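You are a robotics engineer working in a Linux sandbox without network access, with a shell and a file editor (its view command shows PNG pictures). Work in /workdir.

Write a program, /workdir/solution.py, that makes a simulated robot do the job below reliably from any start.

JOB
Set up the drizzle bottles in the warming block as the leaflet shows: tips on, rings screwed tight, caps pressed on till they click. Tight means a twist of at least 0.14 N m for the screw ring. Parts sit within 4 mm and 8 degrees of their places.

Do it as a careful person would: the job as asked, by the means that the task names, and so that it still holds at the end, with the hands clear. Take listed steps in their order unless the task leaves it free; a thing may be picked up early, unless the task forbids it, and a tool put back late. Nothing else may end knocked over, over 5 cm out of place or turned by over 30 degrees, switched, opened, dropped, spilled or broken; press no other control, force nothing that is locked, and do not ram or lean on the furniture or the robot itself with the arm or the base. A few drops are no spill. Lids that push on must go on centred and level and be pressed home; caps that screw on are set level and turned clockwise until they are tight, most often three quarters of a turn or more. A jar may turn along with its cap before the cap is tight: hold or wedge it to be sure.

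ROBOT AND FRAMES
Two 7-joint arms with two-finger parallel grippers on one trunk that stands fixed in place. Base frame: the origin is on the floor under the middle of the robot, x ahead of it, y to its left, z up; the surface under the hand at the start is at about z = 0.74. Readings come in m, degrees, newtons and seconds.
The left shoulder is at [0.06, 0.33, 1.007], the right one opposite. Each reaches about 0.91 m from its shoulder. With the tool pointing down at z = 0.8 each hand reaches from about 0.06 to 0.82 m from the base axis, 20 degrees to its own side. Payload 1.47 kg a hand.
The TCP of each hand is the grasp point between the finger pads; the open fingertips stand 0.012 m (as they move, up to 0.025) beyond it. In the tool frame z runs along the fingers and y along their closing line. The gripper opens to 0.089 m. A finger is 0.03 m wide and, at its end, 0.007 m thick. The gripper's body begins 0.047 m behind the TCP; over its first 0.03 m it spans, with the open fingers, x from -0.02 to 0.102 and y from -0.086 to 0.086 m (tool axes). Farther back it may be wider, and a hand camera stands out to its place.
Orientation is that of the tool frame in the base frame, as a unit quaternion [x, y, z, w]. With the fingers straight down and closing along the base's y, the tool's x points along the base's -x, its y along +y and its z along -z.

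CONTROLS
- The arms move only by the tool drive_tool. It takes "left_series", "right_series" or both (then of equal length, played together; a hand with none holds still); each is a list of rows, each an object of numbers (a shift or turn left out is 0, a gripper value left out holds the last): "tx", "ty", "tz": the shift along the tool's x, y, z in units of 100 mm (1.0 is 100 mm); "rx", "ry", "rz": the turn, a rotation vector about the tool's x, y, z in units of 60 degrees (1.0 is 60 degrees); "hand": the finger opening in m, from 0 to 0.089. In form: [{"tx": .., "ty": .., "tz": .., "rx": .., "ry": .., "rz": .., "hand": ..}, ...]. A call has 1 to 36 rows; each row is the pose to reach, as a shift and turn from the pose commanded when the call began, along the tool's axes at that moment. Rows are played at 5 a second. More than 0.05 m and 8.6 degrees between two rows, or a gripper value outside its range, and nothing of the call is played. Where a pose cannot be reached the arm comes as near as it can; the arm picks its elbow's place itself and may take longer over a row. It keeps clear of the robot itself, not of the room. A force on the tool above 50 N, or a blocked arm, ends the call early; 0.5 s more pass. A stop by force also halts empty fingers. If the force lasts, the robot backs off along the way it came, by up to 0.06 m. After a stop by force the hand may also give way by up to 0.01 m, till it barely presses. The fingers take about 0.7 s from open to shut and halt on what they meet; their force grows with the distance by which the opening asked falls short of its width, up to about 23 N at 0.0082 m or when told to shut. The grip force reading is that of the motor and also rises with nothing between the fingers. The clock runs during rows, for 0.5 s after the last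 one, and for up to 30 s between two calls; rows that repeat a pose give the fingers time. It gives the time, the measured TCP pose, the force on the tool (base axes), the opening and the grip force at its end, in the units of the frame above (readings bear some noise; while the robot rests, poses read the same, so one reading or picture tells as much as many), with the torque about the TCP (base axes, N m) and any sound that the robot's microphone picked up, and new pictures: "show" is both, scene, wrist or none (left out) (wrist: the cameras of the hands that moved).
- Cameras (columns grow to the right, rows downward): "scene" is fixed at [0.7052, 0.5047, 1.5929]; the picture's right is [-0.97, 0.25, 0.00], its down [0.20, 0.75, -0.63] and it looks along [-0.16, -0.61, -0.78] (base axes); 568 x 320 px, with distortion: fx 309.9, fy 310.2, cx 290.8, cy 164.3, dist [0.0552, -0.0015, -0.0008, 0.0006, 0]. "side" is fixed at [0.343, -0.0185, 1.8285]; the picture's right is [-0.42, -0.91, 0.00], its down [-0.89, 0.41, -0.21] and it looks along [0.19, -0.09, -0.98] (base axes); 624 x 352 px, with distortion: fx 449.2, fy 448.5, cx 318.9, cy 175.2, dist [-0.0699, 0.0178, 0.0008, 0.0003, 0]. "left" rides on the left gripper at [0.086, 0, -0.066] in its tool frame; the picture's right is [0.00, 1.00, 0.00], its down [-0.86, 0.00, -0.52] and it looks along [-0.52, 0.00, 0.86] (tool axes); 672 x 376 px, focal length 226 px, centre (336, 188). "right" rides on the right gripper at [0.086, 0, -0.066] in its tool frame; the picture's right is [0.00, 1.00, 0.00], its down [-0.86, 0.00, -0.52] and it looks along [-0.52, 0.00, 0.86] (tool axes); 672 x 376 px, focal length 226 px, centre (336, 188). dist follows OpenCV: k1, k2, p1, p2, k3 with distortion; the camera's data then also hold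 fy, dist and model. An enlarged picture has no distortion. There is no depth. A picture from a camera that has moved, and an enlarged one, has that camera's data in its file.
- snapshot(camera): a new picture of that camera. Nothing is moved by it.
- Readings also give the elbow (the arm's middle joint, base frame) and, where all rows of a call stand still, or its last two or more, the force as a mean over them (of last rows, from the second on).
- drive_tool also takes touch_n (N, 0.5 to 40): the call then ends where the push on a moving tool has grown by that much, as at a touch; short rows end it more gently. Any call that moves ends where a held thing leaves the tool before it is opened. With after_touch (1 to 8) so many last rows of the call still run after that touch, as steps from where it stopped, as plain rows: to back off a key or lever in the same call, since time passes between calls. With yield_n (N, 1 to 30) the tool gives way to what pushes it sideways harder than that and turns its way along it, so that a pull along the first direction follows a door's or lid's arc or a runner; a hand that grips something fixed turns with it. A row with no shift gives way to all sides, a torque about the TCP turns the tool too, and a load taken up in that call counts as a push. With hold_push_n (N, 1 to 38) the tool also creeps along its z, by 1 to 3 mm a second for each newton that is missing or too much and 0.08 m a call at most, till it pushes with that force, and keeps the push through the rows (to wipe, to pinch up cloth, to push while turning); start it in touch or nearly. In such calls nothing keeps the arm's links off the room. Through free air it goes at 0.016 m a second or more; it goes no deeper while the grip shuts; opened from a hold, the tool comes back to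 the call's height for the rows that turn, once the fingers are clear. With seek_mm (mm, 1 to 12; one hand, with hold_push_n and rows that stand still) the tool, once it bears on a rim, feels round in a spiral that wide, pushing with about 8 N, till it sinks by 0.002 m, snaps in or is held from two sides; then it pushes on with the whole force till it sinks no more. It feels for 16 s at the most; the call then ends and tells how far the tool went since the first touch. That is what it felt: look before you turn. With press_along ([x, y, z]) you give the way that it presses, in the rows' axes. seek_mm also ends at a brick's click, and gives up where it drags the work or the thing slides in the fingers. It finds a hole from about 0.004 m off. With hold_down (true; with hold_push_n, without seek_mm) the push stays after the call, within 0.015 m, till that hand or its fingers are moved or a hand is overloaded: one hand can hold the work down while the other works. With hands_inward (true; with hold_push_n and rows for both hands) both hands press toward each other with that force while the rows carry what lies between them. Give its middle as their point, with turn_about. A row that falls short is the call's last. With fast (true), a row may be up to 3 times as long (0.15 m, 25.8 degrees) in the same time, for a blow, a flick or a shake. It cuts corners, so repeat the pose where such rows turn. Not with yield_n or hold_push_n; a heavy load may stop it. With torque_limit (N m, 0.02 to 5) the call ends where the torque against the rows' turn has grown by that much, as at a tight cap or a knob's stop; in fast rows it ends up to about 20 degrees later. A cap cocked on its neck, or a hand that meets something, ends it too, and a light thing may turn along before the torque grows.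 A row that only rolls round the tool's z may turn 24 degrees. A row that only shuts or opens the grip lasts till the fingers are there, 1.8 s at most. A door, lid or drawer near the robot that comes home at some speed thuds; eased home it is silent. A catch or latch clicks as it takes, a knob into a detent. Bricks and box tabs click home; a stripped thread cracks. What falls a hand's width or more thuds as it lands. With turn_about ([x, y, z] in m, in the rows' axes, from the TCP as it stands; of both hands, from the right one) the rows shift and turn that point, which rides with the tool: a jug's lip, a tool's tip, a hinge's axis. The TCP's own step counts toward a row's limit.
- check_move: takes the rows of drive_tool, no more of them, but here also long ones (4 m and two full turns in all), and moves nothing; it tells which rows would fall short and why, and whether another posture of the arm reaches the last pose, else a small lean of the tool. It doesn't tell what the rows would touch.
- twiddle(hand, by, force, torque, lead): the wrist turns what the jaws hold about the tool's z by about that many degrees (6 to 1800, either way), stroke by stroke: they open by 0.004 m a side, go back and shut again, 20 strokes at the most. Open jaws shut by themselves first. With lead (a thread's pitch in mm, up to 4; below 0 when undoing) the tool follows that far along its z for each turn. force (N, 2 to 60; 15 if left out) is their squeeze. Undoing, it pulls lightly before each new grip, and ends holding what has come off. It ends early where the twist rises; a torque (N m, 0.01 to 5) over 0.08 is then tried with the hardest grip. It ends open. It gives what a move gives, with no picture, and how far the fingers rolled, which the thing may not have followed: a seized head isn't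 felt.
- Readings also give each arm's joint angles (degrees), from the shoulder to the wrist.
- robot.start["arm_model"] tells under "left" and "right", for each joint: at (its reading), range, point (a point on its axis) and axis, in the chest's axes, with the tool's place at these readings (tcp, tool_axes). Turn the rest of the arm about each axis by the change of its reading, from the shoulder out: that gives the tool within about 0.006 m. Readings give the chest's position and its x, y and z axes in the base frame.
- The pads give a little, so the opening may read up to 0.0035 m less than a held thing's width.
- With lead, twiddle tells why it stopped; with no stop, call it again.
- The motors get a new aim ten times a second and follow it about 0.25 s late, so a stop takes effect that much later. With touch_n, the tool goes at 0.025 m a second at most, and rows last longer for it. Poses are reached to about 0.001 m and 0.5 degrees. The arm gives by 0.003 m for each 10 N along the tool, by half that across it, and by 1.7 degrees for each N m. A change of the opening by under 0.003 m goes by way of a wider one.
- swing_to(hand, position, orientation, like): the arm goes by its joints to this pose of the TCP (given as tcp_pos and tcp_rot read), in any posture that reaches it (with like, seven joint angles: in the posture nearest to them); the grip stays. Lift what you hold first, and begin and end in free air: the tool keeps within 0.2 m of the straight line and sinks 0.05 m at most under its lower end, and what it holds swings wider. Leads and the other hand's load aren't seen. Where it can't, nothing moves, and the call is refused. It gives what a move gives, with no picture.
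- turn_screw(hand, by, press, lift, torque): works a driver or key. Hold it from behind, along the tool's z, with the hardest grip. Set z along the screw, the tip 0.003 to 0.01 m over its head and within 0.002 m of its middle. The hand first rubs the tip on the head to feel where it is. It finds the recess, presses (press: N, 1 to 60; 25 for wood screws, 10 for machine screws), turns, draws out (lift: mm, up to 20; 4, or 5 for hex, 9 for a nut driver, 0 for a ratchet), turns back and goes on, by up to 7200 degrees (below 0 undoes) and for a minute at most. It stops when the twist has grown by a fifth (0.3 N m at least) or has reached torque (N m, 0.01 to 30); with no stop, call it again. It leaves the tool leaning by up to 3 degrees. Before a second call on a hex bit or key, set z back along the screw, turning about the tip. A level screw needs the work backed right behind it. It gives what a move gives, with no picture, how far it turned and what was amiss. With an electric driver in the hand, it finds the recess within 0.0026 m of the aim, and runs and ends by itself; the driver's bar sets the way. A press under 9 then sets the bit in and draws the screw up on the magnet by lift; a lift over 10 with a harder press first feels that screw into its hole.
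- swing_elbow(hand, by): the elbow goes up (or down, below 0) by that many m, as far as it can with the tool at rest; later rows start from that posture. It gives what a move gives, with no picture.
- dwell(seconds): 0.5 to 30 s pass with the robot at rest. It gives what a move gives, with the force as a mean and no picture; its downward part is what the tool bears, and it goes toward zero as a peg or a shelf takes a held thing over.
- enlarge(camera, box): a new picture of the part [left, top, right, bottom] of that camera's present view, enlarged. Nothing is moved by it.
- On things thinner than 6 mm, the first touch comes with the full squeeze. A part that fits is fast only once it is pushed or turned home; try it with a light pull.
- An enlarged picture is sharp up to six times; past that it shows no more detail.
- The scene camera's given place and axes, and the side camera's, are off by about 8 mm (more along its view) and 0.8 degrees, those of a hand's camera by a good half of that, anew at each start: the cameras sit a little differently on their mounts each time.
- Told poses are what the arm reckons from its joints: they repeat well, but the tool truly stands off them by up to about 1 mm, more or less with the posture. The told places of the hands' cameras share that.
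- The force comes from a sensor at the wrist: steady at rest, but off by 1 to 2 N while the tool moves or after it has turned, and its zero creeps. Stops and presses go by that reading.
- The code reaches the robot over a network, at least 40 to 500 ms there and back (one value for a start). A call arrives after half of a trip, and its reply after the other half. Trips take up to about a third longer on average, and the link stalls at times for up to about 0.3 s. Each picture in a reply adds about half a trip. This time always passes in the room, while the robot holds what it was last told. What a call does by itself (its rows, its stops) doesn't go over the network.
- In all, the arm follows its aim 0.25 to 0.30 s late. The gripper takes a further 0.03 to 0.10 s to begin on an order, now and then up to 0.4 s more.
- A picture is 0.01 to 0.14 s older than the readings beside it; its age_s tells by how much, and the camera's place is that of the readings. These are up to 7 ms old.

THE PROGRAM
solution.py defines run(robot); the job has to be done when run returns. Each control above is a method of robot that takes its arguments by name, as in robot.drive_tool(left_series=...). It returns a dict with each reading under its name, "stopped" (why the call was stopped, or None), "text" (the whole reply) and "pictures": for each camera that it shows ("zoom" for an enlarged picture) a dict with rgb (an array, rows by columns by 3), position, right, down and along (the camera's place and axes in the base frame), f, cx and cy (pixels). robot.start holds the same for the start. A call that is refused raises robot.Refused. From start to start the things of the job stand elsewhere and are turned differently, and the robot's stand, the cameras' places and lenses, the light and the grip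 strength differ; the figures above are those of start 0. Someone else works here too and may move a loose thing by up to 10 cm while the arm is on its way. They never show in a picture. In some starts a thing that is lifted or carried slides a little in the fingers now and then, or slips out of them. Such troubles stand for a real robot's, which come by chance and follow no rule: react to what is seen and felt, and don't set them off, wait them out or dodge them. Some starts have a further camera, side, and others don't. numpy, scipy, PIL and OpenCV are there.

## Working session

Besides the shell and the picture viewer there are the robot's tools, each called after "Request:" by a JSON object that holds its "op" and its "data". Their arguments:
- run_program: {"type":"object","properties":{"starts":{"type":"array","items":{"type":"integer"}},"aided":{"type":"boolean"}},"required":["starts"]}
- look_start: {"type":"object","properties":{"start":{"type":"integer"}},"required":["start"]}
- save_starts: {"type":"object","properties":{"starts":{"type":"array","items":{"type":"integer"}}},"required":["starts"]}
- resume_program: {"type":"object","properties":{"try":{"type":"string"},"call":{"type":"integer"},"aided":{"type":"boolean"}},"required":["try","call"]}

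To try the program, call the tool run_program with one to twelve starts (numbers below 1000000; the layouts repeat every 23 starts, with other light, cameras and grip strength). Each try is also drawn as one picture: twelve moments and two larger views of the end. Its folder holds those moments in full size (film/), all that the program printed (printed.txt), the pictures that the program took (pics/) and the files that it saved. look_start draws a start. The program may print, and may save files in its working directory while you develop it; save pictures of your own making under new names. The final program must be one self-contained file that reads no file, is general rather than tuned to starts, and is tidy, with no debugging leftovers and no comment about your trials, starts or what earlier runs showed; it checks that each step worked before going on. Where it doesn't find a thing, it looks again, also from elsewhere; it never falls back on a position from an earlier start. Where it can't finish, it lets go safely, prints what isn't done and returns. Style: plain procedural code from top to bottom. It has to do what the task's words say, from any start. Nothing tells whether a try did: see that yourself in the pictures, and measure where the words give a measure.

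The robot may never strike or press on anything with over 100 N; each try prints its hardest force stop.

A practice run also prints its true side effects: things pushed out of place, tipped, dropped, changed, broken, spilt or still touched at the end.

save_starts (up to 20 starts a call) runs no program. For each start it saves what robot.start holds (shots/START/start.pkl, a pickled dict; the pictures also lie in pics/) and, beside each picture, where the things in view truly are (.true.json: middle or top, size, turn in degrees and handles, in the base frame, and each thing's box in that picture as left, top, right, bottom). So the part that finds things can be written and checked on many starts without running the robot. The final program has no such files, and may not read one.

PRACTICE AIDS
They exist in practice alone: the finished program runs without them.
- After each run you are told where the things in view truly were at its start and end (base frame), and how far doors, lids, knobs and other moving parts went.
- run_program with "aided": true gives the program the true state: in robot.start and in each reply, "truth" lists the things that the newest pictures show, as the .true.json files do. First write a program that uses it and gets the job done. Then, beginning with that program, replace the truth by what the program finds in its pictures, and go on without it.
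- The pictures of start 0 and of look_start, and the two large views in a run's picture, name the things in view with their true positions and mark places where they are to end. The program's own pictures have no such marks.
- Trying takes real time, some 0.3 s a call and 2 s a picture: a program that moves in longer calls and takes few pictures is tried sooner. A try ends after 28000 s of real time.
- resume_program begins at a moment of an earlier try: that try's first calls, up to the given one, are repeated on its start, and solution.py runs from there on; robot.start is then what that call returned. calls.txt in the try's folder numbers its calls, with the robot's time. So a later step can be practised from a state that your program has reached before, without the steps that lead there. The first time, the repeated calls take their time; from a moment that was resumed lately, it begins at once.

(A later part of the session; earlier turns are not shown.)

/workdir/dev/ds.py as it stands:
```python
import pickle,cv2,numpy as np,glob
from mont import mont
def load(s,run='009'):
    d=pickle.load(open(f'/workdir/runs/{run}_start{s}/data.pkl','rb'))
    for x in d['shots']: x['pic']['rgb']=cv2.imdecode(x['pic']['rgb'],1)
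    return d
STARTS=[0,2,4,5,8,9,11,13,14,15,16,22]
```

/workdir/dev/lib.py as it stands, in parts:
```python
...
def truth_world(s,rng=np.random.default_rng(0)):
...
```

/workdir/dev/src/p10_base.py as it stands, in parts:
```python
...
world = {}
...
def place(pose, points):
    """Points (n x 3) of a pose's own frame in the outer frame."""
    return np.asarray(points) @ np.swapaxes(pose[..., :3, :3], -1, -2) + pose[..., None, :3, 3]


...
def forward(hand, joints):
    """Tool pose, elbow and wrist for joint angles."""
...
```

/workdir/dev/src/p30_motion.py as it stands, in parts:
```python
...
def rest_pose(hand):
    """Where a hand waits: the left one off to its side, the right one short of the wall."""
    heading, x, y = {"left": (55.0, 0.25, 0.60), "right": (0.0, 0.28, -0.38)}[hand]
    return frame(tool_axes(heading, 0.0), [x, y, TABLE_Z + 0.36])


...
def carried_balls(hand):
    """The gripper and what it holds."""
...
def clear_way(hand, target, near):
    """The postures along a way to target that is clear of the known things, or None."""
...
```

```bash
cd /workdir/dev; cat src/p50_job.py
```

```text
# ---------------------------------------------------------------------------------------------
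# Handling one part
# ---------------------------------------------------------------------------------------------
def holds(hand, kind):
    return -0.0035 < opening_of(hand) - WIDTH[kind] < 0.002


def has_tip(ring):
    return any(part["kind"] == "tip" for part in stack_in(ring["well"]))


def open_wells(part):
    """The wells that a part may go to, if it's the turn of its kind."""
    level = list(SEAT).index(part["kind"])
    if level != min(len(stack_in(well)) for well in WELLS):
        return []
    wells = [well for well in WELLS if len(stack_in(well)) == level]
    if level > 0 or (filling_of(part) is None and len(wells) == 1):
        return wells
    return [well for well in wells if world["labels"][well] == filling_of(part)]


def plan_for(part):
    """A plan to seat a part or, failing that, to lay it where it can be taken better."""
    return (plan_seating(part, open_wells(part)) if open_wells(part) else None) or plan_relay(part)


def feel_toward(robot, hand, target, step, force=4.0):
    """Moves toward target till the tool touches something. Returns the reply and how far it stayed short."""
    way = unit(target[:3, 3] - tool_pose(hand)[:3, 3])
    reply = glide(robot, hand, target, step, touch_n=force)
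    return reply, (target[:3, 3] - tool_pose(hand)[:3, 3]) @ way


def let_go(robot, hand, kind, back):
    set_opening(robot, hand, OPEN_FOR[kind])
    world["held"].pop(hand, None)
    glide(robot, hand, backed_off(tool_pose(hand), back))


def poise(robot, part, plan):
    """Takes a hand to a part and plans anew from a close look, till the plan stands. Returns that plan."""
    for looks in range(4):
        hand, ready = plan["hand"], backed_off(plan["pick"], APPROACH)
        if looks and alike(ready, tool_pose(hand), 0.08):
            move(robot, hand, ready)
            return plan
        make_room(robot, hand)
        set_opening(robot, hand, OPEN_FOR[part["kind"]])
        travel(robot, hand, ready, plan["pick_joints"])
        look_closely(robot, hand, part)
        plan = plan_for(part)
        if plan is None:
            break
    raise RuntimeError(f"no grasp suits a {part['kind']}")


def hold(hand, part, grip, lay_at=None):
    """Notes that a part is in the hand."""
    forget(part)
    part.update(grip=grip, lay_at=lay_at, well=None, tries=0)
    world["held"][hand] = part


def roll_over(robot, hand, bottle):
    """Turns a bottle that lies on a long edge, and is held by two others, till it will settle on a face."""
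    middle = centre_of(bottle)
    turned = frame(turn(bottle["pose"][:3, 2], 30.0), middle + 0.012 * UP) @ shifted(tool_pose(hand), -middle)
    glide(robot, hand, shifted(tool_pose(hand), 0.012 * UP))
    glide(robot, hand, turned, touch_n=5.0)
    feel_toward(robot, hand, shifted(tool_pose(hand), -0.018 * UP), 0.002)


def take_up(robot, part, plan):
    """Grasps a loose part and lifts it."""
    part["tries"] += 1
    plan = poise(robot, part, plan)
    kind, hand, pick = part["kind"], plan["hand"], plan["pick"]
    _, short = feel_toward(robot, hand, backed_off(pick, 0.012), 0.015)
    if short < 0.003:
        reply, short = feel_toward(robot, hand, pick, 0.002)
        if short < 0.004:
            if reply["stopped"]:
                glide(robot, hand, backed_off(tool_pose(hand), 0.0015))
            set_opening(robot, hand, 0.0)
            if holds(hand, kind):
                hold(hand, part, inverse(tool_pose(hand)) @ pick @ inverse(plan["tool"]),
                     None if plan["well"] is not None else round(tilt_of(plan["target"])))
                move(robot, hand, shifted(tool_pose(hand), 0.05 * UP))
                return
            if kind == "bottle" and tilt_of(part["pose"]) > 45 and opening_of(hand) > WIDTH[kind]:
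                roll_over(robot, hand, part)
            world["surveyed"] = opening_of(hand) > 0.003
    world["failed"].append((hand, pick))
    let_go(robot, hand, kind, APPROACH - 0.01)
    raise RuntimeError(f"a {kind} wasn't grasped")


def release(robot, hand, depth):
    """Lowers the held part by up to depth till it bears on something, and lets go."""
    part = world["held"][hand]
    feel_toward(robot, hand, shifted(tool_pose(hand), -depth * UP), 0.002 + depth / 50, 3.0)
    part["pose"] = tool_pose(hand) @ part["grip"]
    part.update(pose=squared_up(part, 45), tries=0)
    world["parts"].append(part)
    let_go(robot, hand, part["kind"], 0.05)


def lay_down(robot, hand):
    """Puts the held part down on a free spot."""
    part = world["held"][hand]
    tilts = ([] if part["lay_at"] is None else [part["lay_at"]]) + list(REST_TILTS[part["kind"]]) + [125]
    options = (lay_option(hand, part, inverse(part["grip"]), tilt) for tilt in tilts)
    option = next((option for option in options if np.isfinite(option["cost"])), None)
    if option is None:
        travel(robot, hand, frame(tool_axes(0.0, 0.0), free_spots(part)[0] + 0.15 * UP))
        release(robot, hand, 0.15)
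    else:
        travel(robot, hand, shifted(option["put"], 0.04 * UP), option["put_joints"])
        _, short = feel_toward(robot, hand, shifted(option["put"], 0.008 * UP), 0.015)
        release(robot, hand, 0.014 if short < 0.002 else 0.001)


def press_cap(robot, hand, put, heard):
    """Presses a cap that has found the nozzle till it clicks. Returns whether it did."""
    for force in (8.0, 16.0, 25.0):
        if "snap" not in heard:
            heard = feel_toward(robot, hand, shifted(put, -0.012 * UP), 0.0015, force)[0].get("heard") or ""
    return "snap" in heard


def seat(robot, hand, option):
    """Lowers the held part into a well or onto the bottle there and lets go once it's home."""
    part, well = world["held"][hand], option["well"]
    kind = part["kind"]
    part["tries"] += 1
    travel(robot, hand, shifted(option["put"], HOVER[kind] * UP), option["put_joints"])
    if not (find_well if kind == "bottle" else find_stack)(robot, hand, well):
        world["doubtful"].add(well)
        raise RuntimeError(f"the seat for a {kind} doesn't look as it should")
    find_grip(robot, hand)
    target = frame(option["target"][:3, :3], seat_pose(kind, well)[:3, 3])
    put = target @ inverse(part["grip"])
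    if not np.isfinite(place_option(hand, kind, inverse(part["grip"]), target[None], 0.02, stack_in(well))["cost"]):
        raise RuntimeError(f"a {kind} has shifted in the fingers")
    move(robot, hand, shifted(put, HOVER[kind] * UP))
    reply, short = feel_toward(robot, hand, shifted(put, (ENTRY[kind] + 0.005) * UP), 0.015)
    if short < 0.002:
        move(robot, hand, shifted(put, (ENTRY[kind] + 0.003) * UP))
        reply, _ = feel_toward(robot, hand, shifted(put, -0.006 * UP), 0.002)
    for force in (8.0, 12.0, 15.0) * (kind == "bottle"):
        if 0.002 < tool_pose(hand)[2, 3] - put[2, 3] < WELL_DEPTH - 0.004:
            feel_toward(robot, hand, shifted(put, -0.006 * UP), 0.002, force)
    home = holds(hand, kind) and tool_pose(hand)[2, 3] - put[2, 3] < 0.0035
    if home and kind == "cap":
        home = press_cap(robot, hand, put, reply.get("heard") or "")
    if not home:
        glide(robot, hand, shifted(put, HOVER[kind] * UP))
        raise RuntimeError(f"a {kind} didn't go home")
    part.update(pose=target, well=well, fast=kind != "ring", tries=0)
    world["parts"].append(part)
    let_go(robot, hand, kind, 0.07)
    if inspect(robot, hand, part) is None:
        world["doubtful"].add(well)


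def deliver(robot, hand):
    """Seats the held part if that can be done, else puts it down."""
    part = world["held"][hand]
    wells = open_wells(part) if part["lay_at"] is None and part["tries"] < 4 and not world["doubtful"] else []
    option = min((seat_option(hand, part, inverse(part["grip"]), well) for well in wells),
                 key=lambda option: option["cost"], default=None)
    if option is not None and np.isfinite(option["cost"]):
        seat(robot, hand, option)
    else:
        lay_down(robot, hand)


def poise_over(robot, part):
    """Takes the handier hand over a seated part. Returns the hand and the tool's axes for gripping it from above."""
    upright = frame(tool_axes(0.0, 0.0), TOP_GRIP * UP)
    options = {hand: seat_option(hand, dict(kind="ring"), upright, part["well"], 0.015) for hand in HANDS}
    hand = min(HANDS, key=lambda hand: options[hand]["cost"])
    make_room(robot, hand)
    set_opening(robot, hand, OPEN_FOR["ring"])
    ready = within_reach(hand, backed_off(options[hand]["put"], 0.075), centre_of(part))
    if ready is None:
        raise RuntimeError("a well is out of reach")
    travel(robot, hand, ready, options[hand]["put_joints"])
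    return hand, options[hand]["put"][:3, :3]


def grip_seated(robot, part):
    """Grips a part on a bottle from above. Returns the hand and the pose that it came down from."""
    kind, (hand, axes) = part["kind"], poise_over(robot, part)
    ready = tool_pose(hand)
    if inspect(robot, hand, part) is not None:
        grasp = frame(axes, part["pose"][:3, 3] + TOP_GRIP * UP)
        move(robot, hand, ready)
        if (feel_toward(robot, hand, backed_off(grasp, 0.025), 0.015)[1] < 0.003
                and feel_toward(robot, hand, grasp, 0.003)[1] < 0.003):
            set_opening(robot, hand, 0.0)
            if holds(hand, kind):
                return hand, ready
        let_go(robot, hand, kind, 0.03)
        glide(robot, hand, ready)
    world["doubtful"].add(part["well"])
    raise RuntimeError(f"a {kind} on its bottle wasn't gripped")


def twist(robot, hand, by, **options):
    return note(robot.twiddle(hand=hand, by=by, force=20, lead=np.sign(by) * 1000 * THREAD_PITCH, **options))


def tighten(robot, ring):
    """Screws a ring that sits on its thread down till it's tight."""
    ring["tries"] += 1
    (hand, ready), stopped = grip_seated(robot, ring), None
    for _ in range(4):
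        stopped = stopped or twist(robot, hand, 800, torque=TIGHT)["stopped"]
    glide(robot, hand, backed_off(tool_pose(hand), 0.03))
    travel(robot, hand, ready)
    ring["pose"][2, 3] = stack_in(ring["well"])[0]["pose"][2, 3] + SEAT["ring"]
    over = inspect(robot, hand, ring)
    ring["fast"] = "torque asked for" in (stopped or "") and over is not None and abs(over) < 0.003 and has_tip(ring)
    if not ring["fast"]:
        ring["pose"][2, 3] += np.clip(over or 0.0, 0.0, THREAD_START - SEAT["ring"])
        raise RuntimeError("a ring isn't tight yet")


def take_off(robot, part):
    """Takes a part that doesn't sit right off its bottle again."""
    hand, _ = grip_seated(robot, part)
    if part["kind"] == "ring":
        for _ in range(3):
            twist(robot, hand, -900)
            if holds(hand, "ring"):
                break
        else:
            glide(robot, hand, backed_off(tool_pose(hand), 0.07))
            raise RuntimeError("a ring didn't come off")
    hold(hand, part, inverse(frame(tool_axes(0.0, 0.0), TOP_GRIP * UP)))
    move(robot, hand, shifted(tool_pose(hand), 0.06 * UP))


def review(robot, well):
    """Looks at what stands in a well and strikes the topmost part off if it isn't there."""
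    stack = stack_in(well)
    if stack:
        hand, _ = poise_over(robot, stack[-1])
        if inspect(robot, hand, stack[-1]) is None:
            forget(stack[-1])
            world["surveyed"] = False
            return
    world["doubtful"].discard(well)


# ---------------------------------------------------------------------------------------------
# The job
# ---------------------------------------------------------------------------------------------
def steps_left():
    done = {(part["kind"], part["well"]) for part in world["parts"] if part["well"] is not None and part["fast"]}
    return [(kind, well) for kind in SEAT for well in WELLS if (kind, well) not in done]


def fetch_next(robot):
    """Takes up the part whose turn it is, but first any that the set-up bottles would box in."""
    loose = sorted((part for part in world["parts"] if part["well"] is None), key=lambda part: (part["tries"], -tilt_of(part["pose"])))
    due = [part for part in loose if open_wells(part)]
    boxed_in = (part for part in loose if part["kind"] != "bottle" and not open_wells(part) and gets_boxed_in(part))
    in_the_way = (part for part in loose for other in due if 0 < length(centre_of(part) - centre_of(other)) < 0.09)
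    for part, plan in itertools.chain(((part, plan_relay(part)) for part in boxed_in if part["tries"] < 2),
                                      ((part, plan_seating(part, open_wells(part))) for part in due),
                                      ((part, plan_relay(part)) for part in itertools.chain(due, in_the_way))):
        if plan is not None:
            return take_up(robot, part, plan)
    world["surveyed"] = False
    raise RuntimeError(f"no {steps_left()[0][0]} is at hand")


def next_step(robot):
    slack = [part for part in world["parts"] if part["well"] is not None and not part["fast"]]
    if world["held"]:
        deliver(robot, next(iter(world["held"])))
    elif not world["surveyed"]:
        survey(robot)
    elif world["doubtful"]:
        review(robot, min(world["doubtful"]))
    elif slack and slack[0]["kind"] == "ring" and slack[0]["tries"] < 3 and has_tip(slack[0]):
        tighten(robot, slack[0])
    elif slack:
        take_off(robot, slack[0])
    else:
        fetch_next(robot)


def take_stock(robot):
    """After a setback: notes whether a held part has been lost. One lost over its seat may have fallen into place."""
    note(robot.dwell(seconds=1.0))
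    for hand, part in list(world["held"].items()):
        if not holds(hand, part["kind"]):
            del world["held"][hand]
            world["surveyed"] = False
            for well in open_wells(part):
                pose = seat_pose(part["kind"], well)
                if length(((tool_pose(hand) @ part["grip"]) - pose)[:2, 3]) < 0.01:
                    world["parts"].append(dict(part, pose=pose, well=well, fast=part["kind"] in ("bottle", "tip"), tries=0))
                    world["doubtful"].add(well)


def attempt(robot, step, *arguments):
    """Carries a step out. Returns whether it went through."""
    try:
        step(robot, *arguments)
        return True
    except (RuntimeError, robot.Refused) as trouble:
        print("Setback:", trouble)
        take_stock(robot)
        return False


def begin(robot):
    world.clear()
    world.update(parts=[], held={}, failed=[], mirages=[], doubtful=set(), calibrated=set(), surveyed=False, block=None,
                 labels=None, mount={hand: frame() for hand in HANDS}, dice=np.random.default_rng(0))
    pictures = note(robot.start)["pictures"]
    world["lens"] = {hand: (pictures[hand]["f"], np.array(pictures[hand]["rgb"].shape[1::-1], float)) for hand in HANDS}
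    load_arms(robot.start)


def finish(robot):
    """Puts down what is held, takes the hands clear and tells what isn't done."""
    for way in ((lay_down,), (lay_down,), (release, 0.35)):
        for hand in list(world["held"]):
            attempt(robot, way[0], hand, *way[1:])
    for hand in HANDS:
        if not attempt(robot, rest, [hand]):
            attempt(robot, glide, hand, shifted(tool_pose(hand), 0.1 * UP))
    left = [f"{kind} at well {well + 1}" for kind, well in steps_left()]
    print("Not done (wells count from the right): " + ", ".join(left) if left else "All three bottles are set up.")


def run(robot):
    begin(robot)
    setbacks = 0
    for _ in range(MOST_STEPS):
        if setbacks > MOST_SETBACKS or not (steps_left() or world["doubtful"]):
            break
        setbacks += not attempt(robot, next_step)
    finish(robot)
```

```bash
cd /workdir/dev; cat lib.py | head -80; cat t1.txt | head -60; cat ../runs/012_start1/calls.txt | head -20; cat ../runs/012_start1/log.txt | head
```

```text
import glob,time,sys
for _f in sorted(glob.glob('/workdir/dev/src/p*.py')): exec(compile(open(_f).read(),_f,'exec'))
from ds import *
np.set_printoptions(precision=2,suppress=True,linewidth=170)
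def views_of(d):
    V=[]
    for x in d['shots']:
        v=make_view(x['pic'],x['hand'],x['tool'],x['opening']); v['tag']=x['tag']; v['thing']=x.get('thing'); v['rgb']=x['pic']['rgb']; V.append(v)
    return V
import os
def setup(s):
    """views + calibration (cached)"""
    d=load(s); V=views_of(d); f=f'/workdir/dev/cache_{s}.pkl'
    b=np.array([t for t in d['truth'] if t['name']=='warming block'][0]['centre'])+[0,0,.028]
    world['mount']={h:frame() for h in HANDS}; world['parts']=[]; world['held']={}; world['mirages']=[]
    if os.path.exists(f): world['mount']=pickle.load(open(f,'rb'))
    else:
        for h in HANDS:
            vs=[v for v in V if v['hand']==h and v['tag']!='close']
            vs=[v for v in vs if v['tag']=='cal']+vs[2:4]
            x,share=fit_edges(vs,block_outline,lambda x,v: inverse(v['told']@nudge(x))@frame(at=b),[0.005,0.005,0.008]+[0.6]*3,[0.008,0.006,0.004,0.002,0.001,0.0005,0.0005])
            world['mount'][h]=nudge(x)
        pickle.dump(world['mount'],open(f,'wb'))
    world['block']=frame(at=b)
    world['board']=world['block']@frame(at=[BOARD_AHEAD,0,-0.062]); load_arms(d['start'])
    return d,V
KIND={'drizzle bottle':'bottle','piping tip':'tip','screw ring':'ring','tip cap':'cap'}
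def draw(v,kind,pose,img=None,col=(0,255,0),z=1):
    img=cv2.resize(np.ascontiguousarray(v['rgb'][...,::-1]),None,fx=z,fy=z,interpolation=cv2.INTER_CUBIC) if img is None else img
    p,uv,n,_=visible_edges(v,outline_of({kind:0.0}),inverse(camera_of(v))@pose,[])
    for a in uv: cv2.circle(img,tuple(np.round(((a+0.5)*z-0.5)*16).astype(int)),10,col,-1,cv2.LINE_AA,4)
    return img

import json
def truth_world(s,rng=np.random.default_rng(0)):
    st=pickle.load(open(f'/workdir/shots/{s}/start.pkl','rb')); load_arms(st); note(st); robot_boxes.cache_clear()
    T={}
    for f in glob.glob(f'/workdir/shots/{s}/pics/*.true.json'):
        j=json.load(open(f)); j=j if isinstance(j,list) else j.get('things',j)
        for t in j: T[t['name'],tuple(t['centre'])]=t
    T=list(T.values())
    b=np.array([t for t in T if t['name']=='warming block'][0]['centre'])+[0,0,.028]
    world.update(block=frame(at=b),parts=[],held={},failed=[],surveyed=True); world['board']=world['block']@frame(at=[0.06,0,-0.062])
    for t in T:
        if t['name'] in KIND:
            k=KIND[t['name']]; yaw=t['yaw'] if t['tilt']==0 else rng.uniform(0,360); c=np.array(t['centre'])
            if 10<t['tilt']<60:
                e=c[:2]-world['board'][:2,3]; o=np.abs(e)-BOARD_SIZE[:2]/2; i=o.argmax(); yaw=np.degrees(np.arctan2(*(np.eye(2)[i]*np.sign(e))[::-1]))
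            if s==8 and t['tilt']==92: yaw=90
            R=turn(UP,yaw)@turn([0,1,0],t['tilt'])
            world['parts'].append(dict(kind=k,pose=frame(R,c-R[:,2]*HEIGHT[k]/2),well=None))
def seat_all(kinds):
    for k in kinds:
        for w,p in enumerate([p for p in world['parts'] if p['kind']==k]):
            p['pose']=shifted(seat_pose(k,w),-0.009*UP*(k=='ring')); p['well']=w
== 0 ['scene', 'right', 'left', 'side'] [0.4612, 0.0392, 1.0194] [0.3789, -0.3396, 1.096] [0.0, 0.0001, 1.0071] [[1.0, 0.0, 0.0], [0.0, 1.0, 0.0], [0.0, 0.0, 1.0]]
   drizzle bottle [0.433, 0.214, 0.8] [0.044, 0.044, 0.12] -107.0 0 [0.74, 0.86] 
   drizzle bottle [0.657, 0.222, 0.812] [0.044, 0.044, 0.12] -175.0 0 [0.752, 0.872] 
   drizzle bottle [0.714, -0.063, 0.812] [0.044, 0.044, 0.12] -139.0 0 [0.752, 0.872] 
   drizzle set pa [0.625, -0.02, 0.746] [0.74, 0.3, 0.012] -90.0 0 [0.74, 0.752] 
   piping tip     [0.621, -0.296, 0.772] [0.025, 0.025, 0.04] -59.0 0 [0.752, 0.792] 
   piping tip     [0.643, -0.015, 0.772] [0.025, 0.025, 0.04] 80.0 0 [0.752, 0.792] 
   piping tip     [0.657, -0.057, 0.772] [0.025, 0.025, 0.04] -174.0 0 [0.752, 0.792] 
   screw ring     [0.441, -0.208, 0.75] [0.036, 0.036, 0.02] -7.0 0 [0.74, 0.76] 
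   screw ring     [0.465, -0.386, 0.756] [0.036, 0.036, 0.02] 96.0 25 [0.738, 0.775] 
   screw ring     [0.522, -0.405, 0.756] [0.036, 0.036, 0.02] -11.0 24 [0.739, 0.774] 
   tip cap        [0.442, -0.334, 0.749] [0.014, 0.014, 0.018] -121.0 0 [0.74, 0.758] 
   tip cap        [0.496, -0.282, 0.761] [0.014, 0.014, 0.018] 47.0 0 [0.752, 0.77] 
   tip cap        [0.652, -0.171, 0.761] [0.014, 0.014, 0.018] 104.0 0 [0.752, 0.77] 
   warming block  [0.565, -0.02, 0.78] [0.236, 0.08, 0.056] -90.0 0 [0.752, 0.808] 
== 1 ['scene', 'right', 'left', 'side'] [0.4071, 0.2203, 1.0603] [0.4345, -0.1589, 1.0495] [-0.0001, -0.0001, 1.007] [[1.0, 0.0, 0.0], [0.0, 1.0, 0.0], [0.0, 0.0, 1.0]]
   drizzle bottle [0.495, 0.068, 0.8] [0.044, 0.044, 0.12] -124.0 0 [0.74, 0.86] 
   drizzle bottle [0.712, 0.49, 0.812] [0.044, 0.044, 0.12] 29.0 0 [0.752, 0.872] 
   drizzle bottle [0.715, 0.242, 0.812] [0.044, 0.044, 0.12] -57.0 0 [0.752, 0.872] 
   drizzle set pa [0.675, 0.13, 0.746] [0.74, 0.3, 0.012] -90.0 0 [0.74, 0.752] 
   piping tip     [0.623, -0.087, 0.772] [0.025, 0.025, 0.04] -39.0 0 [0.752, 0.792] 
   piping tip     [0.683, -0.076, 0.772] [0.025, 0.025, 0.04] -73.0 0 [0.752, 0.792] 
   piping tip     [0.729, -0.051, 0.772] [0.025, 0.025, 0.04] -148.0 0 [0.752, 0.792] 
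   screw ring     [0.567, -0.253, 0.757] [0.036, 0.036, 0.02] 12.0 26 [0.738, 0.775] 
   screw ring     [0.731, 0.005, 0.762] [0.036, 0.036, 0.02] -179.0 0 [0.752, 0.772] 
   screw ring     [0.743, 0.154, 0.762] [0.036, 0.036, 0.02] 2.0 0 [0.752, 0.772] 
   tip cap        [0.514, -0.191, 0.749] [0.014, 0.014, 0.018] 109.0 0 [0.74, 0.758] 
   tip cap        [0.66, -0.173, 0.761] [0.014, 0.014, 0.018] -78.0 0 [0.752, 0.77] 
   tip cap        [0.779, -0.067, 0.761] [0.014, 0.014, 0.018] -119.0 0 [0.752, 0.77] 
   warming block  [0.615, 0.13, 0.78] [0.236, 0.08, 0.056] -90.0 0 [0.752, 0.808] 
== 2 ['scene', 'right', 'left', 'side'] [0.4407, 0.1418, 1.0155] [0.4057, -0.2225, 1.0805] [-0.0001, -0.0001, 1.0071] [[1.0, 0.0, 0.0], [-0.0, 1.0, 0.0], [0.0, 0.0, 1.0]]
   drizzle bottle [0.529, 0.388, 0.812] [0.044, 0.044, 0.12] 50.0 0 [0.752, 0.872] 
   drizzle bottle [0.614, 0.324, 0.812] [0.044, 0.044, 0.12] 48.0 0 [0.752, 0.872] 
   drizzle bottle [0.708, -0.026, 0.812] [0.044, 0.044, 0.12] -7.0 0 [0.752, 0.872] 
   drizzle set pa [0.625, 0.08, 0.746] [0.74, 0.3, 0.012] -90.0 0 [0.74, 0.752] 
   piping tip     [0.434, -0.043, 0.748] [0.025, 0.025, 0.04] 82.0 107 [0.725, 0.771] 
   piping tip     [0.454, -0.247, 0.76] [0.025, 0.025, 0.04] 6.0 0 [0.74, 0.78] 
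   piping tip     [0.652, 0.235, 0.772] [0.025, 0.025, 0.04] -49.0 0 [0.752, 0.792] 
   screw ring     [0.454, -0.181, 0.75] [0.036, 0.036, 0.02] 83.0 0 [0.74, 0.76] 
   screw ring     [0.517, -0.148, 0.762] [0.036, 0.036, 0.02] 60.0 0 [0.752, 0.772] 
   screw ring     [0.686, -0.275, 0.762] [0.036, 0.036, 0.02] -57.0 0 [0.752, 0.772] 
   tip cap        [0.488, 0.16, 0.761] [0.014, 0.014, 0.018] -94.0 0 [0.752, 0.77] 
   tip cap        [0.571, -0.228, 0.761] [0.014, 0.014, 0.018] 132.0 0 [0.752, 0.77] 
   tip cap        [0.751, -0.253, 0.761] [0.014, 0.014, 0.018] -129.0 0 [0.752, 0.77] 
   warming block  [0.565, 0.08, 0.78] [0.236, 0.08, 0.056] -90.0 0 [0.752, 0.808] 
== 3 ['scene', 'right', 'left', 'side'] [0.4116, 0.2117, 1.019] [0.4368, -0.1529, 1.07] [0.0, 0.0, 1.007] [[1.0, 0.0, 0.0], [-0.0, 1.0, 0.0], [0.0, 0.0, 1.0]]
   drizzle bottle [0.636, 0.402, 0.812] [0.044, 0.044, 0.12] 171.0 0 [0.752, 0.872] 
   drizzle bottle [0.745, 0.33, 0.812] [0.044, 0.044, 0.12] 84.0 0 [0.752, 0.872] 
   drizzle bottle [0.764, -0.025, 0.812] [0.044, 0.044, 0.12] 135.0 0 [0.752, 0.872] 
   drizzle set pa [0.675, 0.08, 0.746] [0.74, 0.3, 0.012] -90.0 0 [0.74, 0.752] 
   piping tip     [0.474, -0.151, 0.76] [0.025, 0.025, 0.04] 163.0 0 [0.74, 0.78] 
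   piping tip     [0.547, -0.065, 0.772] [0.025, 0.025, 0.04] -76.0 0 [0.752, 0.792] 
   piping tip     [0.779, -0.231, 0.772] [0.025, 0.025, 0.04] 115.0 0 [0.752, 0.792] 
   screw ring     [0.504, 0.136, 0.75] [0.036, 0.036, 0.02] -162.0 0 [0.74, 0.76] 
   screw ring     [0.61, -0.232, 0.762] [0.036, 0.036, 0.02] 111.0 0 [0.752, 0.772] 
   screw ring     [0.688, -0.315, 0.75] [0.036, 0.036, 0.02] 5.0 0 [0.74, 0.76] 
   tip cap        [0.632, -0.158, 0.761] [0.014, 0.014, 0.018] -18.0 0 [0.752, 0.77] 
   tip cap        [0.684, 0.069, 0.761] [0.014, 0.014, 0.018] 172.0 0 [0.752, 0.77] 
   tip cap        [0.71, -0.235, 0.761] [0.014, 0.014, 0.018] 26.0 0 [0.752, 0.77] 
   warming block  [0.615, 0.08, 0.78] [0.236, 0.08, 0.056] -90.0 0 [0.752, 0.808] 
1 1.9 s swing_to
2 3.6 s dwell
3 5.6 s swing_to
4 7.2 s dwell
5 9.9 s swing_to
6 11.0 s drive_tool
7 13.8 s swing_to
8 16.6 s swing_to
9 16.8 s enlarge
10 19.4 s swing_to
11 21.1 s swing_to
12 21.3 s enlarge
13 24.5 s swing_to
14 24.7 s enlarge
15 26.6 s swing_to
16 28.5 s swing_to
17 28.6 s enlarge
18 31.4 s swing_to
19 34.1 s swing_to
20 34.2 s enlarge
   0.0    STOPPED swing_to stopped (right hand): the arm was blocked; the commanded pose is now the measured one
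   1.9 SETBACK the right arm stopped on its way: stopped (right hand): the arm was blocked; the commanded pose is now the measured one
   3.6    STOPPED swing_to stopped (right hand): the arm was blocked; the commanded pose is now the measured one
   5.6 SETBACK the right arm stopped on its way: stopped (right hand): the arm was blocked; the commanded pose is now the measured one
  87.0 survey ['pink', 'white', 'dark'] block [615.3 128.9 806.8] cpu62
  87.0     bottle white 0.67 [712. 490. 812.] t0 err[0.4 0.2 0.3] tilt 0/0
  87.0     bottle dark 0.59 [496.  67. 801.] t0 err[ 1.  -0.8  0.6] tilt 0/0
  87.0     bottle pink 0.50 [715. 242. 813.] t0 err[0.1 0.4 0.9] tilt 0/0
  87.0     ring  0.75 [ 568. -255.  755.] t26 err[ 1.1 -1.7 -1.9] tilt 26/26
  87.0     ring  0.60 [744. 154. 761.] t0 err[ 1.1 -0.1 -0.7] tilt 0/0
```

```bash
cd /workdir/dev; export OMP_NUM_THREADS=1 OPENBLAS_NUM_THREADS=1; cat > t33.py <<'E'
import pickle,numpy as np,json,glob
np.set_printoptions(precision=3,suppress=True,linewidth=170)
for s in range(23):
    st=pickle.load(open(f'../shots/{s}/start.pkl','rb'))
    T={}
    for f in glob.glob(f'../shots/{s}/pics/*.true.json'):
        j=json.load(open(f))
        j=j if isinstance(j,list) else j.get('things',j)
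        for t in j: T[t['name']]=t
    b=[t for n,t in T.items() if 'block' in n]
    print(s,'R',np.array(st['right_tcp_pos']),np.round(st['right_joint angles']),np.array(st['right_elbow']),'L',np.array(st['left_tcp_pos']),np.round(st['left_joint angles']), b and b[0].get('centre',b[0].get('top')))
print(T.keys())
E
python t33.py
```

```text
0 R [ 0.379 -0.34   1.096] [-56. -41.  35. 123.  23.  93. 153.] [-0.005 -0.179  1.255] L [0.461 0.039 1.019] [  24.    3.   12.  104.   -1.   72. -144.] [0.565, -0.02, 0.78]
1 R [ 0.434 -0.159  1.05 ] [  62.  -16.  -32.  117.   -9.   77. -148.] [ 0.067 -0.376  1.301] L [0.407 0.22  1.06 ] [  39.  -24.  -17.  124.   -7.   79. -156.] [0.615, 0.13, 0.78]
2 R [ 0.406 -0.223  1.081] [  66.  -30.  -36.  120.  -17.   85. -146.] [ 0.043 -0.443  1.282] L [0.441 0.142 1.016] [  40.  -10.  -13.  120.   -2.   70. -152.] [0.565, 0.08, 0.78]
3 R [ 0.437 -0.153  1.07 ] [  86.  -21.  -51.  112.  -17.   82. -140.] [ 0.095 -0.408  1.292] L [0.412 0.212 1.019] [  38.  -22.  -16.  129.   -6.   72. -156.] [0.615, 0.08, 0.78]
4 R [ 0.437 -0.155  1.022] [  83.  -20.  -51.  120.  -16.   74. -141.] [ 0.092 -0.406  1.293] L [0.37  0.128 1.102] [  61.  -22.  -22.  115.   -8.   86. -139.] [0.615, 0.03, 0.78]
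5 R [ 0.422 -0.191  1.075] [  82.  -29.  -47.  116.  -21.   85. -139.] [ 0.082 -0.446  1.28 ] L [0.375 0.114 1.11 ] [  52.  -19.  -14.  112.   -4.   86. -141.] [0.615, 0.03, 0.78]
6 R [ 0.365 -0.141  1.091] [  59.  -25.  -21.  119.   -9.   85. -140.] [ 0.035 -0.408  1.293] L [0.363 0.145 1.083] [  61.  -26.  -23.  121.  -10.   84. -138.] [0.565, 0.08, 0.78]
7 R [ 0.363 -0.148  1.086] [  59.  -26.  -21.  121.  -10.   84. -140.] [ 0.032 -0.414  1.291] L [0.372 0.121 1.079] [  61.  -22.  -22.  118.   -8.   82. -138.] [0.565, 0.08, 0.78]
8 R [ 0.352 -0.172  1.107] [  63.  -31.  -24.  120.  -12.   89. -138.] [ 0.028 -0.439  1.282] L [0.368 0.133 1.077] [  61.  -24.  -23.  120.   -9.   82. -139.] [0.665, 0.08, 0.78]
9 R [ 0.561 -0.345  1.035] [ 107.  -38.  -85.   98.  -38.   87. -154.] [ 0.161 -0.484  1.241] L [0.384 0.078 1.111] [  40.  -13.   -2.  107.   -0.   86. -142.] [0.565, -0.02, 0.78]
10 R [ 0.368 -0.135  1.116] [  58.  -23.  -20.  114.   -8.   88. -140.] [ 0.038 -0.398  1.296] L [0.398 0.236 1.088] [  36.  -26.  -16.  121.   -7.   84. -158.] [0.565, 0.08, 0.78]
11 R [ 0.419 -0.195  1.085] [  81.  -30.  -46.  115.  -21.   87. -140.] [ 0.08  -0.448  1.28 ] L [0.362 0.151 1.119] [  61.  -26.  -22.  115.  -10.   90. -139.] [0.565, -0.02, 0.78]
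12 R [ 0.416 -0.203  1.082] [  80.  -31.  -46.  116.  -22.   87. -140.] [ 0.077 -0.455  1.277] L [0.447 0.121 1.02 ] [  52.   -8.  -22.  116.   -3.   71. -149.] [0.565, -0.07, 0.78]
13 R [ 0.417 -0.334  1.019] [-60. -37.  46. 130.  27.  79. 154.] [ 0.018 -0.182  1.262] L [0.496 0.063 1.112] [   9.    8.   25.   84.   -4.   88. -146.] [0.665, -0.07, 0.78]
14 R [ 0.421 -0.192  1.026] [  54.  -21.  -29.  125.  -10.   73. -150.] [ 0.045 -0.394  1.297] L [0.372 0.122 1.101] [  55.  -21.  -17.  114.   -6.   85. -140.] [0.615, 0.13, 0.78]
15 R [ 0.384 -0.259  1.068] [  73.  -43.  -41.  126.  -27.   90. -139.] [ 0.043 -0.505  1.247] L [0.375 0.113 1.069] [  52.  -20.  -15.  119.   -5.   80. -141.] [0.565, -0.02, 0.78]
16 R [ 0.367 -0.282  1.095] [  70.  -47.  -38.  124.  -26.   96. -141.] [ 0.027 -0.514  1.239] L [0.456 0.08  1.024] [  28.   -2.    4.  110.    0.   72. -148.] [0.615, 0.03, 0.78]
17 R [ 0.392 -0.246  1.047] [  75.  -42.  -44.  128.  -27.   85. -139.] [ 0.051 -0.499  1.252] L [0.443 0.136 1.042] [  74.  -14.  -42.  115.   -9.   75. -145.] [0.565, -0.07, 0.78]
18 R [ 0.459 -0.058  1.01 ] [  30.    1.    4.  108.   -0.   70. -146.] [ 0.109 -0.297  1.299] L [0.382 0.262 1.075] [  51.  -34.  -28.  126.  -15.   85. -152.] [0.665, 0.08, 0.78]
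19 R [ 0.426 -0.183  1.06 ] [  83.  -28.  -48.  118.  -21.   82. -139.] [ 0.086 -0.441  1.282] L [0.444 0.131 1.048] [  53.  -10.  -23.  113.   -4.   76. -149.] [0.565, -0.02, 0.78]
20 R [ 0.374 -0.379  1.081] [-58. -40.  34. 126.  21.  90. 148.] [ 0.003 -0.182  1.259] L [0.463 0.018 1.106] [  26.    7.   13.   86.   -2.   87. -141.] [0.565, -0.02, 0.78]
21 R [ 0.366 -0.137  1.091] [  59.  -24.  -21.  118.   -9.   84. -139.] [ 0.037 -0.405  1.294] L [0.393 0.246 1.094] [  35.  -27.  -16.  121.   -7.   85. -158.] [0.615, 0.08, 0.78]
22 R [ 0.476 -0.423  1.082] [-62. -15.  43. 109.  10.  82. 158.] [ 0.075 -0.28   1.3  ] L [0.388 0.055 1.069] [  36.  -10.    3.  111.    1.   79. -141.] [0.615, -0.07, 0.78]
dict_keys(['drizzle bottle', 'piping tip', 'screw ring', 'tip cap', 'warming block'])
```

```bash
cd /workdir/dev; export OMP_NUM_THREADS=1 OPENBLAS_NUM_THREADS=1; cat > t34.py <<'E'
from lib import *
for s in map(int,sys.argv[1:]):
    truth_world(s); by=world['board'][1,3]
    del world['board']; world['surveyed']=False
    h='right'; w=clear_way(h,rest_pose(h),None)
    print(s,'board y',by,[np.round(x) for x in w])
    path=np.vstack([a + np.linspace(0, 1, 9)[:, None] * (b - a) for a, b in zip(w, w[1:])])
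    T,e,wr=forward(h,path)
    for k in range(len(path)):
        P=place(T[k],carried_balls(h)[:,:3]); 
        print('   ',T[k,:3,3],'e',e[k],'w',wr[k],'miny',(P[:,1]-carried_balls(h)[:,3]).min().round(3))
E
python t34.py 1 14; ls ../runs/012_start1 ../runs/012_start1/film; ls ../runs | tr '\n' ' '
```

```text
1 board y 0.13 [array([  62.,  -16.,  -32.,  117.,   -9.,   77., -148.]), array([ -8., -49.,  -3., 134.,  -2.,  95., -10.])]
    [ 0.43 -0.16  1.05] e [ 0.07 -0.38  1.3 ] w [ 0.37 -0.2   1.3 ] miny -0.261
    [ 0.43 -0.2   1.06] e [ 0.05 -0.39  1.3 ] w [ 0.36 -0.24  1.31] miny -0.296
    [ 0.41 -0.24  1.07] e [ 0.02 -0.4   1.29] w [ 0.35 -0.28  1.32] miny -0.316
    [ 0.4  -0.27  1.08] e [-0.01 -0.4   1.29] w [ 0.33 -0.31  1.32] miny -0.341
    [ 0.38 -0.3   1.09] e [-0.04 -0.4   1.28] w [ 0.31 -0.33  1.33] miny -0.372
    [ 0.36 -0.33  1.09] e [-0.06 -0.38  1.27] w [ 0.28 -0.35  1.34] miny -0.398
    [ 0.33 -0.35  1.1 ] e [-0.09 -0.36  1.26] w [ 0.25 -0.36  1.34] miny -0.427
    [ 0.31 -0.37  1.1 ] e [-0.11 -0.34  1.25] w [ 0.23 -0.37  1.35] miny -0.463
    [ 0.28 -0.38  1.1 ] e [-0.12 -0.31  1.24] w [ 0.21 -0.37  1.35] miny -0.482
14 board y 0.13 [array([  54.,  -21.,  -29.,  125.,  -10.,   73., -150.]), array([ -8., -49.,  -3., 134.,  -2.,  95., -10.])]
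    [ 0.42 -0.19  1.03] e [ 0.05 -0.39  1.3 ] w [ 0.36 -0.23  1.27] miny -0.295
    [ 0.41 -0.23  1.04] e [ 0.02 -0.4   1.29] w [ 0.35 -0.26  1.29] miny -0.323
    [ 0.4  -0.26  1.05] e [-0.   -0.4   1.29] w [ 0.33 -0.29  1.3 ] miny -0.336
    [ 0.39 -0.29  1.06] e [-0.02 -0.4   1.28] w [ 0.32 -0.32  1.31] miny -0.354
    [ 0.37 -0.31  1.07] e [-0.05 -0.39  1.28] w [ 0.29 -0.34  1.32] miny -0.38
    [ 0.35 -0.33  1.08] e [-0.07 -0.38  1.27] w [ 0.27 -0.35  1.33] miny -0.402
    [ 0.33 -0.35  1.09] e [-0.09 -0.36  1.26] w [ 0.25 -0.36  1.34] miny -0.432
    [ 0.3  -0.37  1.1 ] e [-0.11 -0.33  1.25] w [ 0.23 -0.37  1.34] miny -0.465
    [ 0.28 -0.38  1.1 ] e [-0.12 -0.31  1.24] w [ 0.21 -0.37  1.35] miny -0.482
../runs/012_start1:
calls.txt
film
film.png
log.txt
pics
printed.txt
shots.pkl
solution.py

../runs/012_start1/film:
00_0s.png
01_11s.png
02_17s.png
03_31s.png
04_38s.png
05_49s.png
06_54s.png
07_67s.png
08_73s.png
09_85s.png
10_120s.png
11_131s.png
003_start0 004_start0 005_start0 006_start0 007_start0 008_start0 008_start11 008_start8 008_start9 009_start0 009_start11 009_start13 009_start14 009_start15 009_start16 009_start2 009_start22 009_start4 009_start5 009_start8 009_start9 010_start0 010_start5 011_start11 011_start12 011_start13 011_start15 011_start16 011_start17 011_start18 011_start19 011_start22 011_start4 011_start8 011_start9 012_start1 012_start12 012_start13 012_start16 012_start17 012_start18 012_start2 012_start22 012_start3 012_start9 
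```

View /workdir/runs/012_start1/film.png

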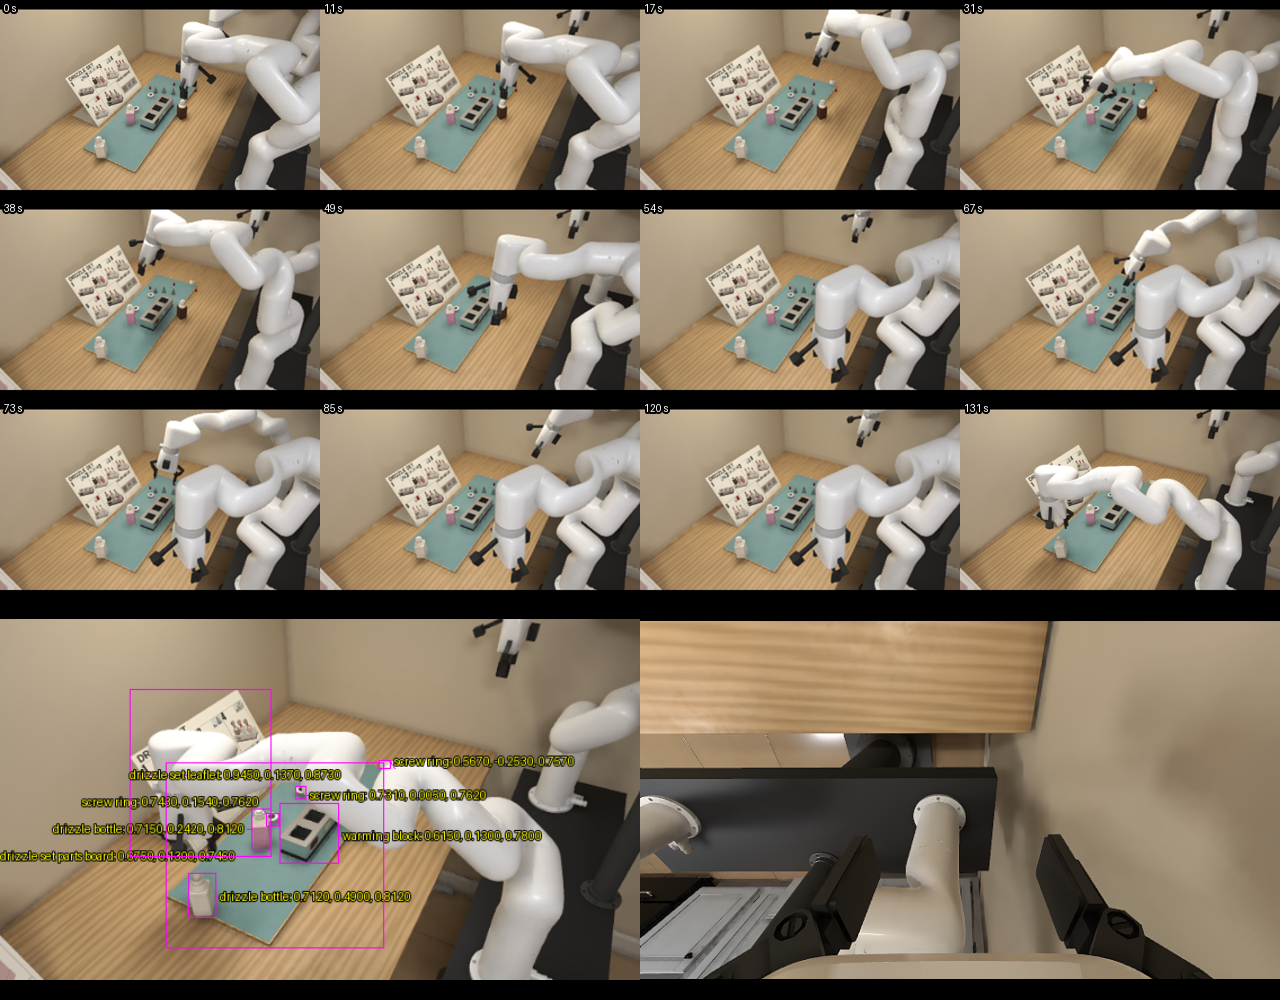

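```bash
cd /workdir; ls shots/1/pics; cat runs/012_start1/printed.txt | head -20; grep -h "blocked" runs/*/log.txt | cut -c1-150; grep -l blocked runs/*/log.txt; python -c "
import pickle
s=pickle.load(open('shots/1/start.pkl','rb'))
print(s.keys()); print(s['text'][:3000]); print(s['arm_model']['right'])"
```

```text
000_left.json
000_left.png
000_left.true.json
000_right.json
000_right.png
000_right.true.json
000_scene.json
000_scene.png
000_scene.true.json
000_side.json
000_side.png
000_side.true.json
Setback: the right arm stopped on its way: stopped (right hand): the arm was blocked; the commanded pose is now the measured one
Setback: the right arm stopped on its way: stopped (right hand): the arm was blocked; the commanded pose is now the measured one
Traceback (most recent call last):
  File "solution.py", line 1870, in run
    try: _run(Spy(robot))
         ~~~~^^^^^^^^^^^^
  File "solution.py", line 1788, in run
    setbacks += not attempt(robot, next_step)
                    ~~~~~~~^^^^^^^^^^^^^^^^^^
  File "solution.py", line 1753, in attempt
    step(robot, *arguments)
    ~~~~^^^^^^^^^^^^^^^^^^^
  File "solution.py", line 1733, in next_step
    fetch_next(robot)
    ~~~~~~~~~~^^^^^^^
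  File "solution.py", line 1715, in fetch_next
    return take_up(robot, part, plan)
  File "solution.py", line 1815, in g
    r=f(*a,**k)
  File "solution.py", line 1516, in take_up
   0.0    STOPPED swing_to stopped (right hand): the arm was blocked; the commanded pose is now the measured one
runs/012_start1/log.txt
dict_keys(['stopped', 'text', 'clock', 'left_tcp_pos', 'left_tcp_rot', 'left_ft_force', 'left_ft_torque', 'left_opening', 'left_gripper_force', 'left_joint angles', 'left_elbow', 'right_tcp_pos', 'right_tcp_rot', 'right_ft_force', 'right_ft_torque', 'right_opening', 'right_gripper_force', 'right_joint angles', 'right_elbow', 'chest position', 'chest axes', 'pictures', 'arm_model'])
clock: 0.0
left_tcp_pos: [0.4071, 0.2203, 1.0603]
left_tcp_rot: [0.0, 1.0, 0.0, 0.0]
left_ft_force: [0.0, 0.0, 0.0]
left_ft_torque: [0.0, 0.0, 0.0]
left_opening: 0.0887
left_gripper_force: 0.1
left_joint angles: [39.0, -23.7, -17.4, 123.6, -7.0, 79.2, -155.7]
left_elbow: [0.0141, 0.387, 1.2949]
right_tcp_pos: [0.4345, -0.1589, 1.0495]
right_tcp_rot: [-0.001, 1.0, -0.001, 0.001]
right_ft_force: [0.0, 0.0, 0.0]
right_ft_torque: [0.0, 0.0, 0.0]
right_opening: 0.0887
right_gripper_force: 0.0
right_joint angles: [61.5, -15.9, -32.3, 117.0, -8.7, 76.6, -147.9]
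right_elbow: [0.0669, -0.3759, 1.301]
chest position: [-0.0001, -0.0001, 1.007]
chest axes: [[1.0, 0.0, 0.0], [0.0, 1.0, 0.0], [0.0, 0.0, 1.0]]
{'at': [61.52, -15.89, -32.31, 117.05, -8.75, 76.59, -147.88], 'range': [[-175.0, 175.0], [-116.0, 118.0], [-175.0, 175.0], [-3.0, 181.0], [-175.0, 175.0], [-95.0, 178.0], [-175.0, 175.0]], 'point': [[0.06, -0.33, 0.0], [0.06, -0.33, 0.0], [0.0217, -0.4005, 0.2818], [0.0667, -0.3764, 0.294], [0.3698, -0.1991, 0.2893], [0.3698, -0.1991, 0.2893], [0.4343, -0.1587, 0.1924]], 'axis': [[0.0, 0.0, 1.0], [-0.879, 0.4769, 0.0], [-0.1306, -0.2407, 0.9618], [-0.4978, 0.8549, 0.1464], [0.823, 0.5188, -0.2312], [-0.5336, 0.8457, -0.0016], [0.0015, -0.001, -1.0]], 'slides': [False, False, False, False, False, False, False], 'tcp': [0.4345, -0.1588, 0.0426], 'tool_axes': [[-1.0, -0.0023, -0.0015], [-0.0023, 1.0, -0.001], [0.0015, -0.001, -1.0]]}
```

```bash
cd /workdir; cat > solution.py <<'E'
def run(robot):
    print(robot.start["text"])
    for c in ("scene","right","side"):
        try: robot.snapshot(camera=c)
        except robot.Refused as e: print(e)
E
```

```text
(no output)
```

Request:
{"op": "resume_program", "data": {"try": "012_start1", "call": 1}}

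```text
start 1: the program ran to its end; ended at 3 s after 3 calls; force stops 0; side effects: none; picture: runs/013_start1/film.png
truly, at the start (base frame, m): drizzle bottle middle [0.495, 0.068, 0.8], turned -124.0 degrees; piping tip middle [0.623, -0.087, 0.772], turned -39.0 degrees; drizzle bottle middle [0.712, 0.49, 0.812], turned 29.0 degrees; piping tip middle [0.683, -0.076, 0.772], turned -73.0 degrees; drizzle bottle middle [0.715, 0.242, 0.812], turned -57.0 degrees; piping tip middle [0.729, -0.051, 0.772], turned -148.0 degrees; screw ring middle [0.743, 0.154, 0.762], turned 2.0 degrees; tip cap middle [0.514, -0.191, 0.749], turned 109.0 degrees; screw ring middle [0.731, 0.005, 0.762], turned -179.0 degrees; tip cap middle [0.66, -0.173, 0.761], turned -78.0 degrees; screw ring middle [0.567, -0.253, 0.757], turned 12.0 degrees; tip cap middle [0.779, -0.067, 0.761], turned -119.0 degrees; warming block middle [0.615, 0.13, 0.78], turned -90.0 degrees; drizzle set parts board middle [0.675, 0.13, 0.746], turned -90.0 degrees
truly, at the end (base frame, m): drizzle bottle middle [0.495, 0.068, 0.8], turned -124.0 degrees; piping tip middle [0.623, -0.087, 0.772], turned -39.0 degrees; drizzle bottle middle [0.712, 0.49, 0.812], turned 29.0 degrees; piping tip middle [0.683, -0.076, 0.772], turned -73.0 degrees; drizzle bottle middle [0.715, 0.242, 0.812], turned -57.0 degrees; piping tip middle [0.729, -0.051, 0.772], turned -148.0 degrees; screw ring middle [0.743, 0.154, 0.762], turned 2.0 degrees; tip cap middle [0.514, -0.191, 0.749], turned 109.0 degrees; screw ring middle [0.731, 0.005, 0.762], turned -179.0 degrees; tip cap middle [0.66, -0.173, 0.761], turned -78.0 degrees; screw ring middle [0.567, -0.253, 0.757], turned 12.0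 degrees; tip cap middle [0.779, -0.067, 0.761], turned -119.0 degrees; warming block middle [0.615, 0.13, 0.78], turned -90.0 degrees; drizzle set parts board middle [0.675, 0.13, 0.746], turned -90.0 degrees
clock: 1.9
left_tcp_pos: [0.4073, 0.2204, 1.0601]
left_tcp_rot: [0.0, 1.0, 0.0, 0.0]
left_ft_force: [0.1, 0.1, 0.1]
left_ft_torque: [-0.01, 0.0, 0.0]
left_opening: 0.0887
left_gripper_force: 0.1
left_joint angles: [39.0, -23.7, -17.4, 123.6, -7.0, 79.2, -155.7]
left_elbow: [0.0141, 0.387, 1.2949]
right_tcp_pos: [0.4047, -0.2563, 1.074]
right_tcp_rot: [0.487, 0.873, 0.02, -0.022]
right_ft_force: [0.0, 2.3, 0.4]
right_ft_torque: [-0.44, -0.06, 0.06]
right_opening: 0.0887
right_gripper_force: 0.0
right_joint angles: [38.6, -26.6, -22.4, 122.7, -6.5, 82.2, -102.5]
right_elbow: [0.0041, -0.4011, 1.2911]
the right forearm leant on something, up to 22 N
chest position: [-0.0, 0.0001, 1.007]
chest axes: [[1.0, 0.0, -0.0001], [0.0, 1.0, -0.0002], [0.0001, 0.0002, 1.0]]
stops so far: 1
stopped (right hand): the arm was blocked; the commanded pose is now the measured one
```

```bash
cd /workdir; ls runs/013_start1/pics; python - <<'E'
import cv2,glob,numpy as np
fs=sorted(glob.glob('runs/013_start1/pics/*.png'))
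ims=[cv2.resize(cv2.imread(f),(960,540),interpolation=cv2.INTER_CUBIC) for f in fs if 'left' not in f][-3:]
ims.append(cv2.resize(cv2.imread('shots/1/pics/000_side.png'),(960,540),interpolation=cv2.INTER_CUBIC))
cv2.imwrite('dev/m1.png',np.vstack([np.hstack(ims[:2]),np.hstack(ims[2:4])])); print(fs)
E
cat shots/1/pics/000_side.json | head -50
```

```text
002_scene.json
002_scene.png
003_right.json
003_right.png
004_side.json
004_side.png
['runs/013_start1/pics/002_scene.png', 'runs/013_start1/pics/003_right.png', 'runs/013_start1/pics/004_side.png']
{"position": [0.2511, 0.182, 1.7572], "right": [-0.1341, -0.991, 0.0], "down": [-0.9359, 0.1266, -0.3286], "along": [0.3257, -0.0441, -0.9445], "f": 400.2, "cx": 318.9, "cy": 175.2, "fy": 399.5, "dist": [-0.0699, 0.0178, 0.0008, 0.0003, 0], "model": "radial", "age_s": 0.052}
```

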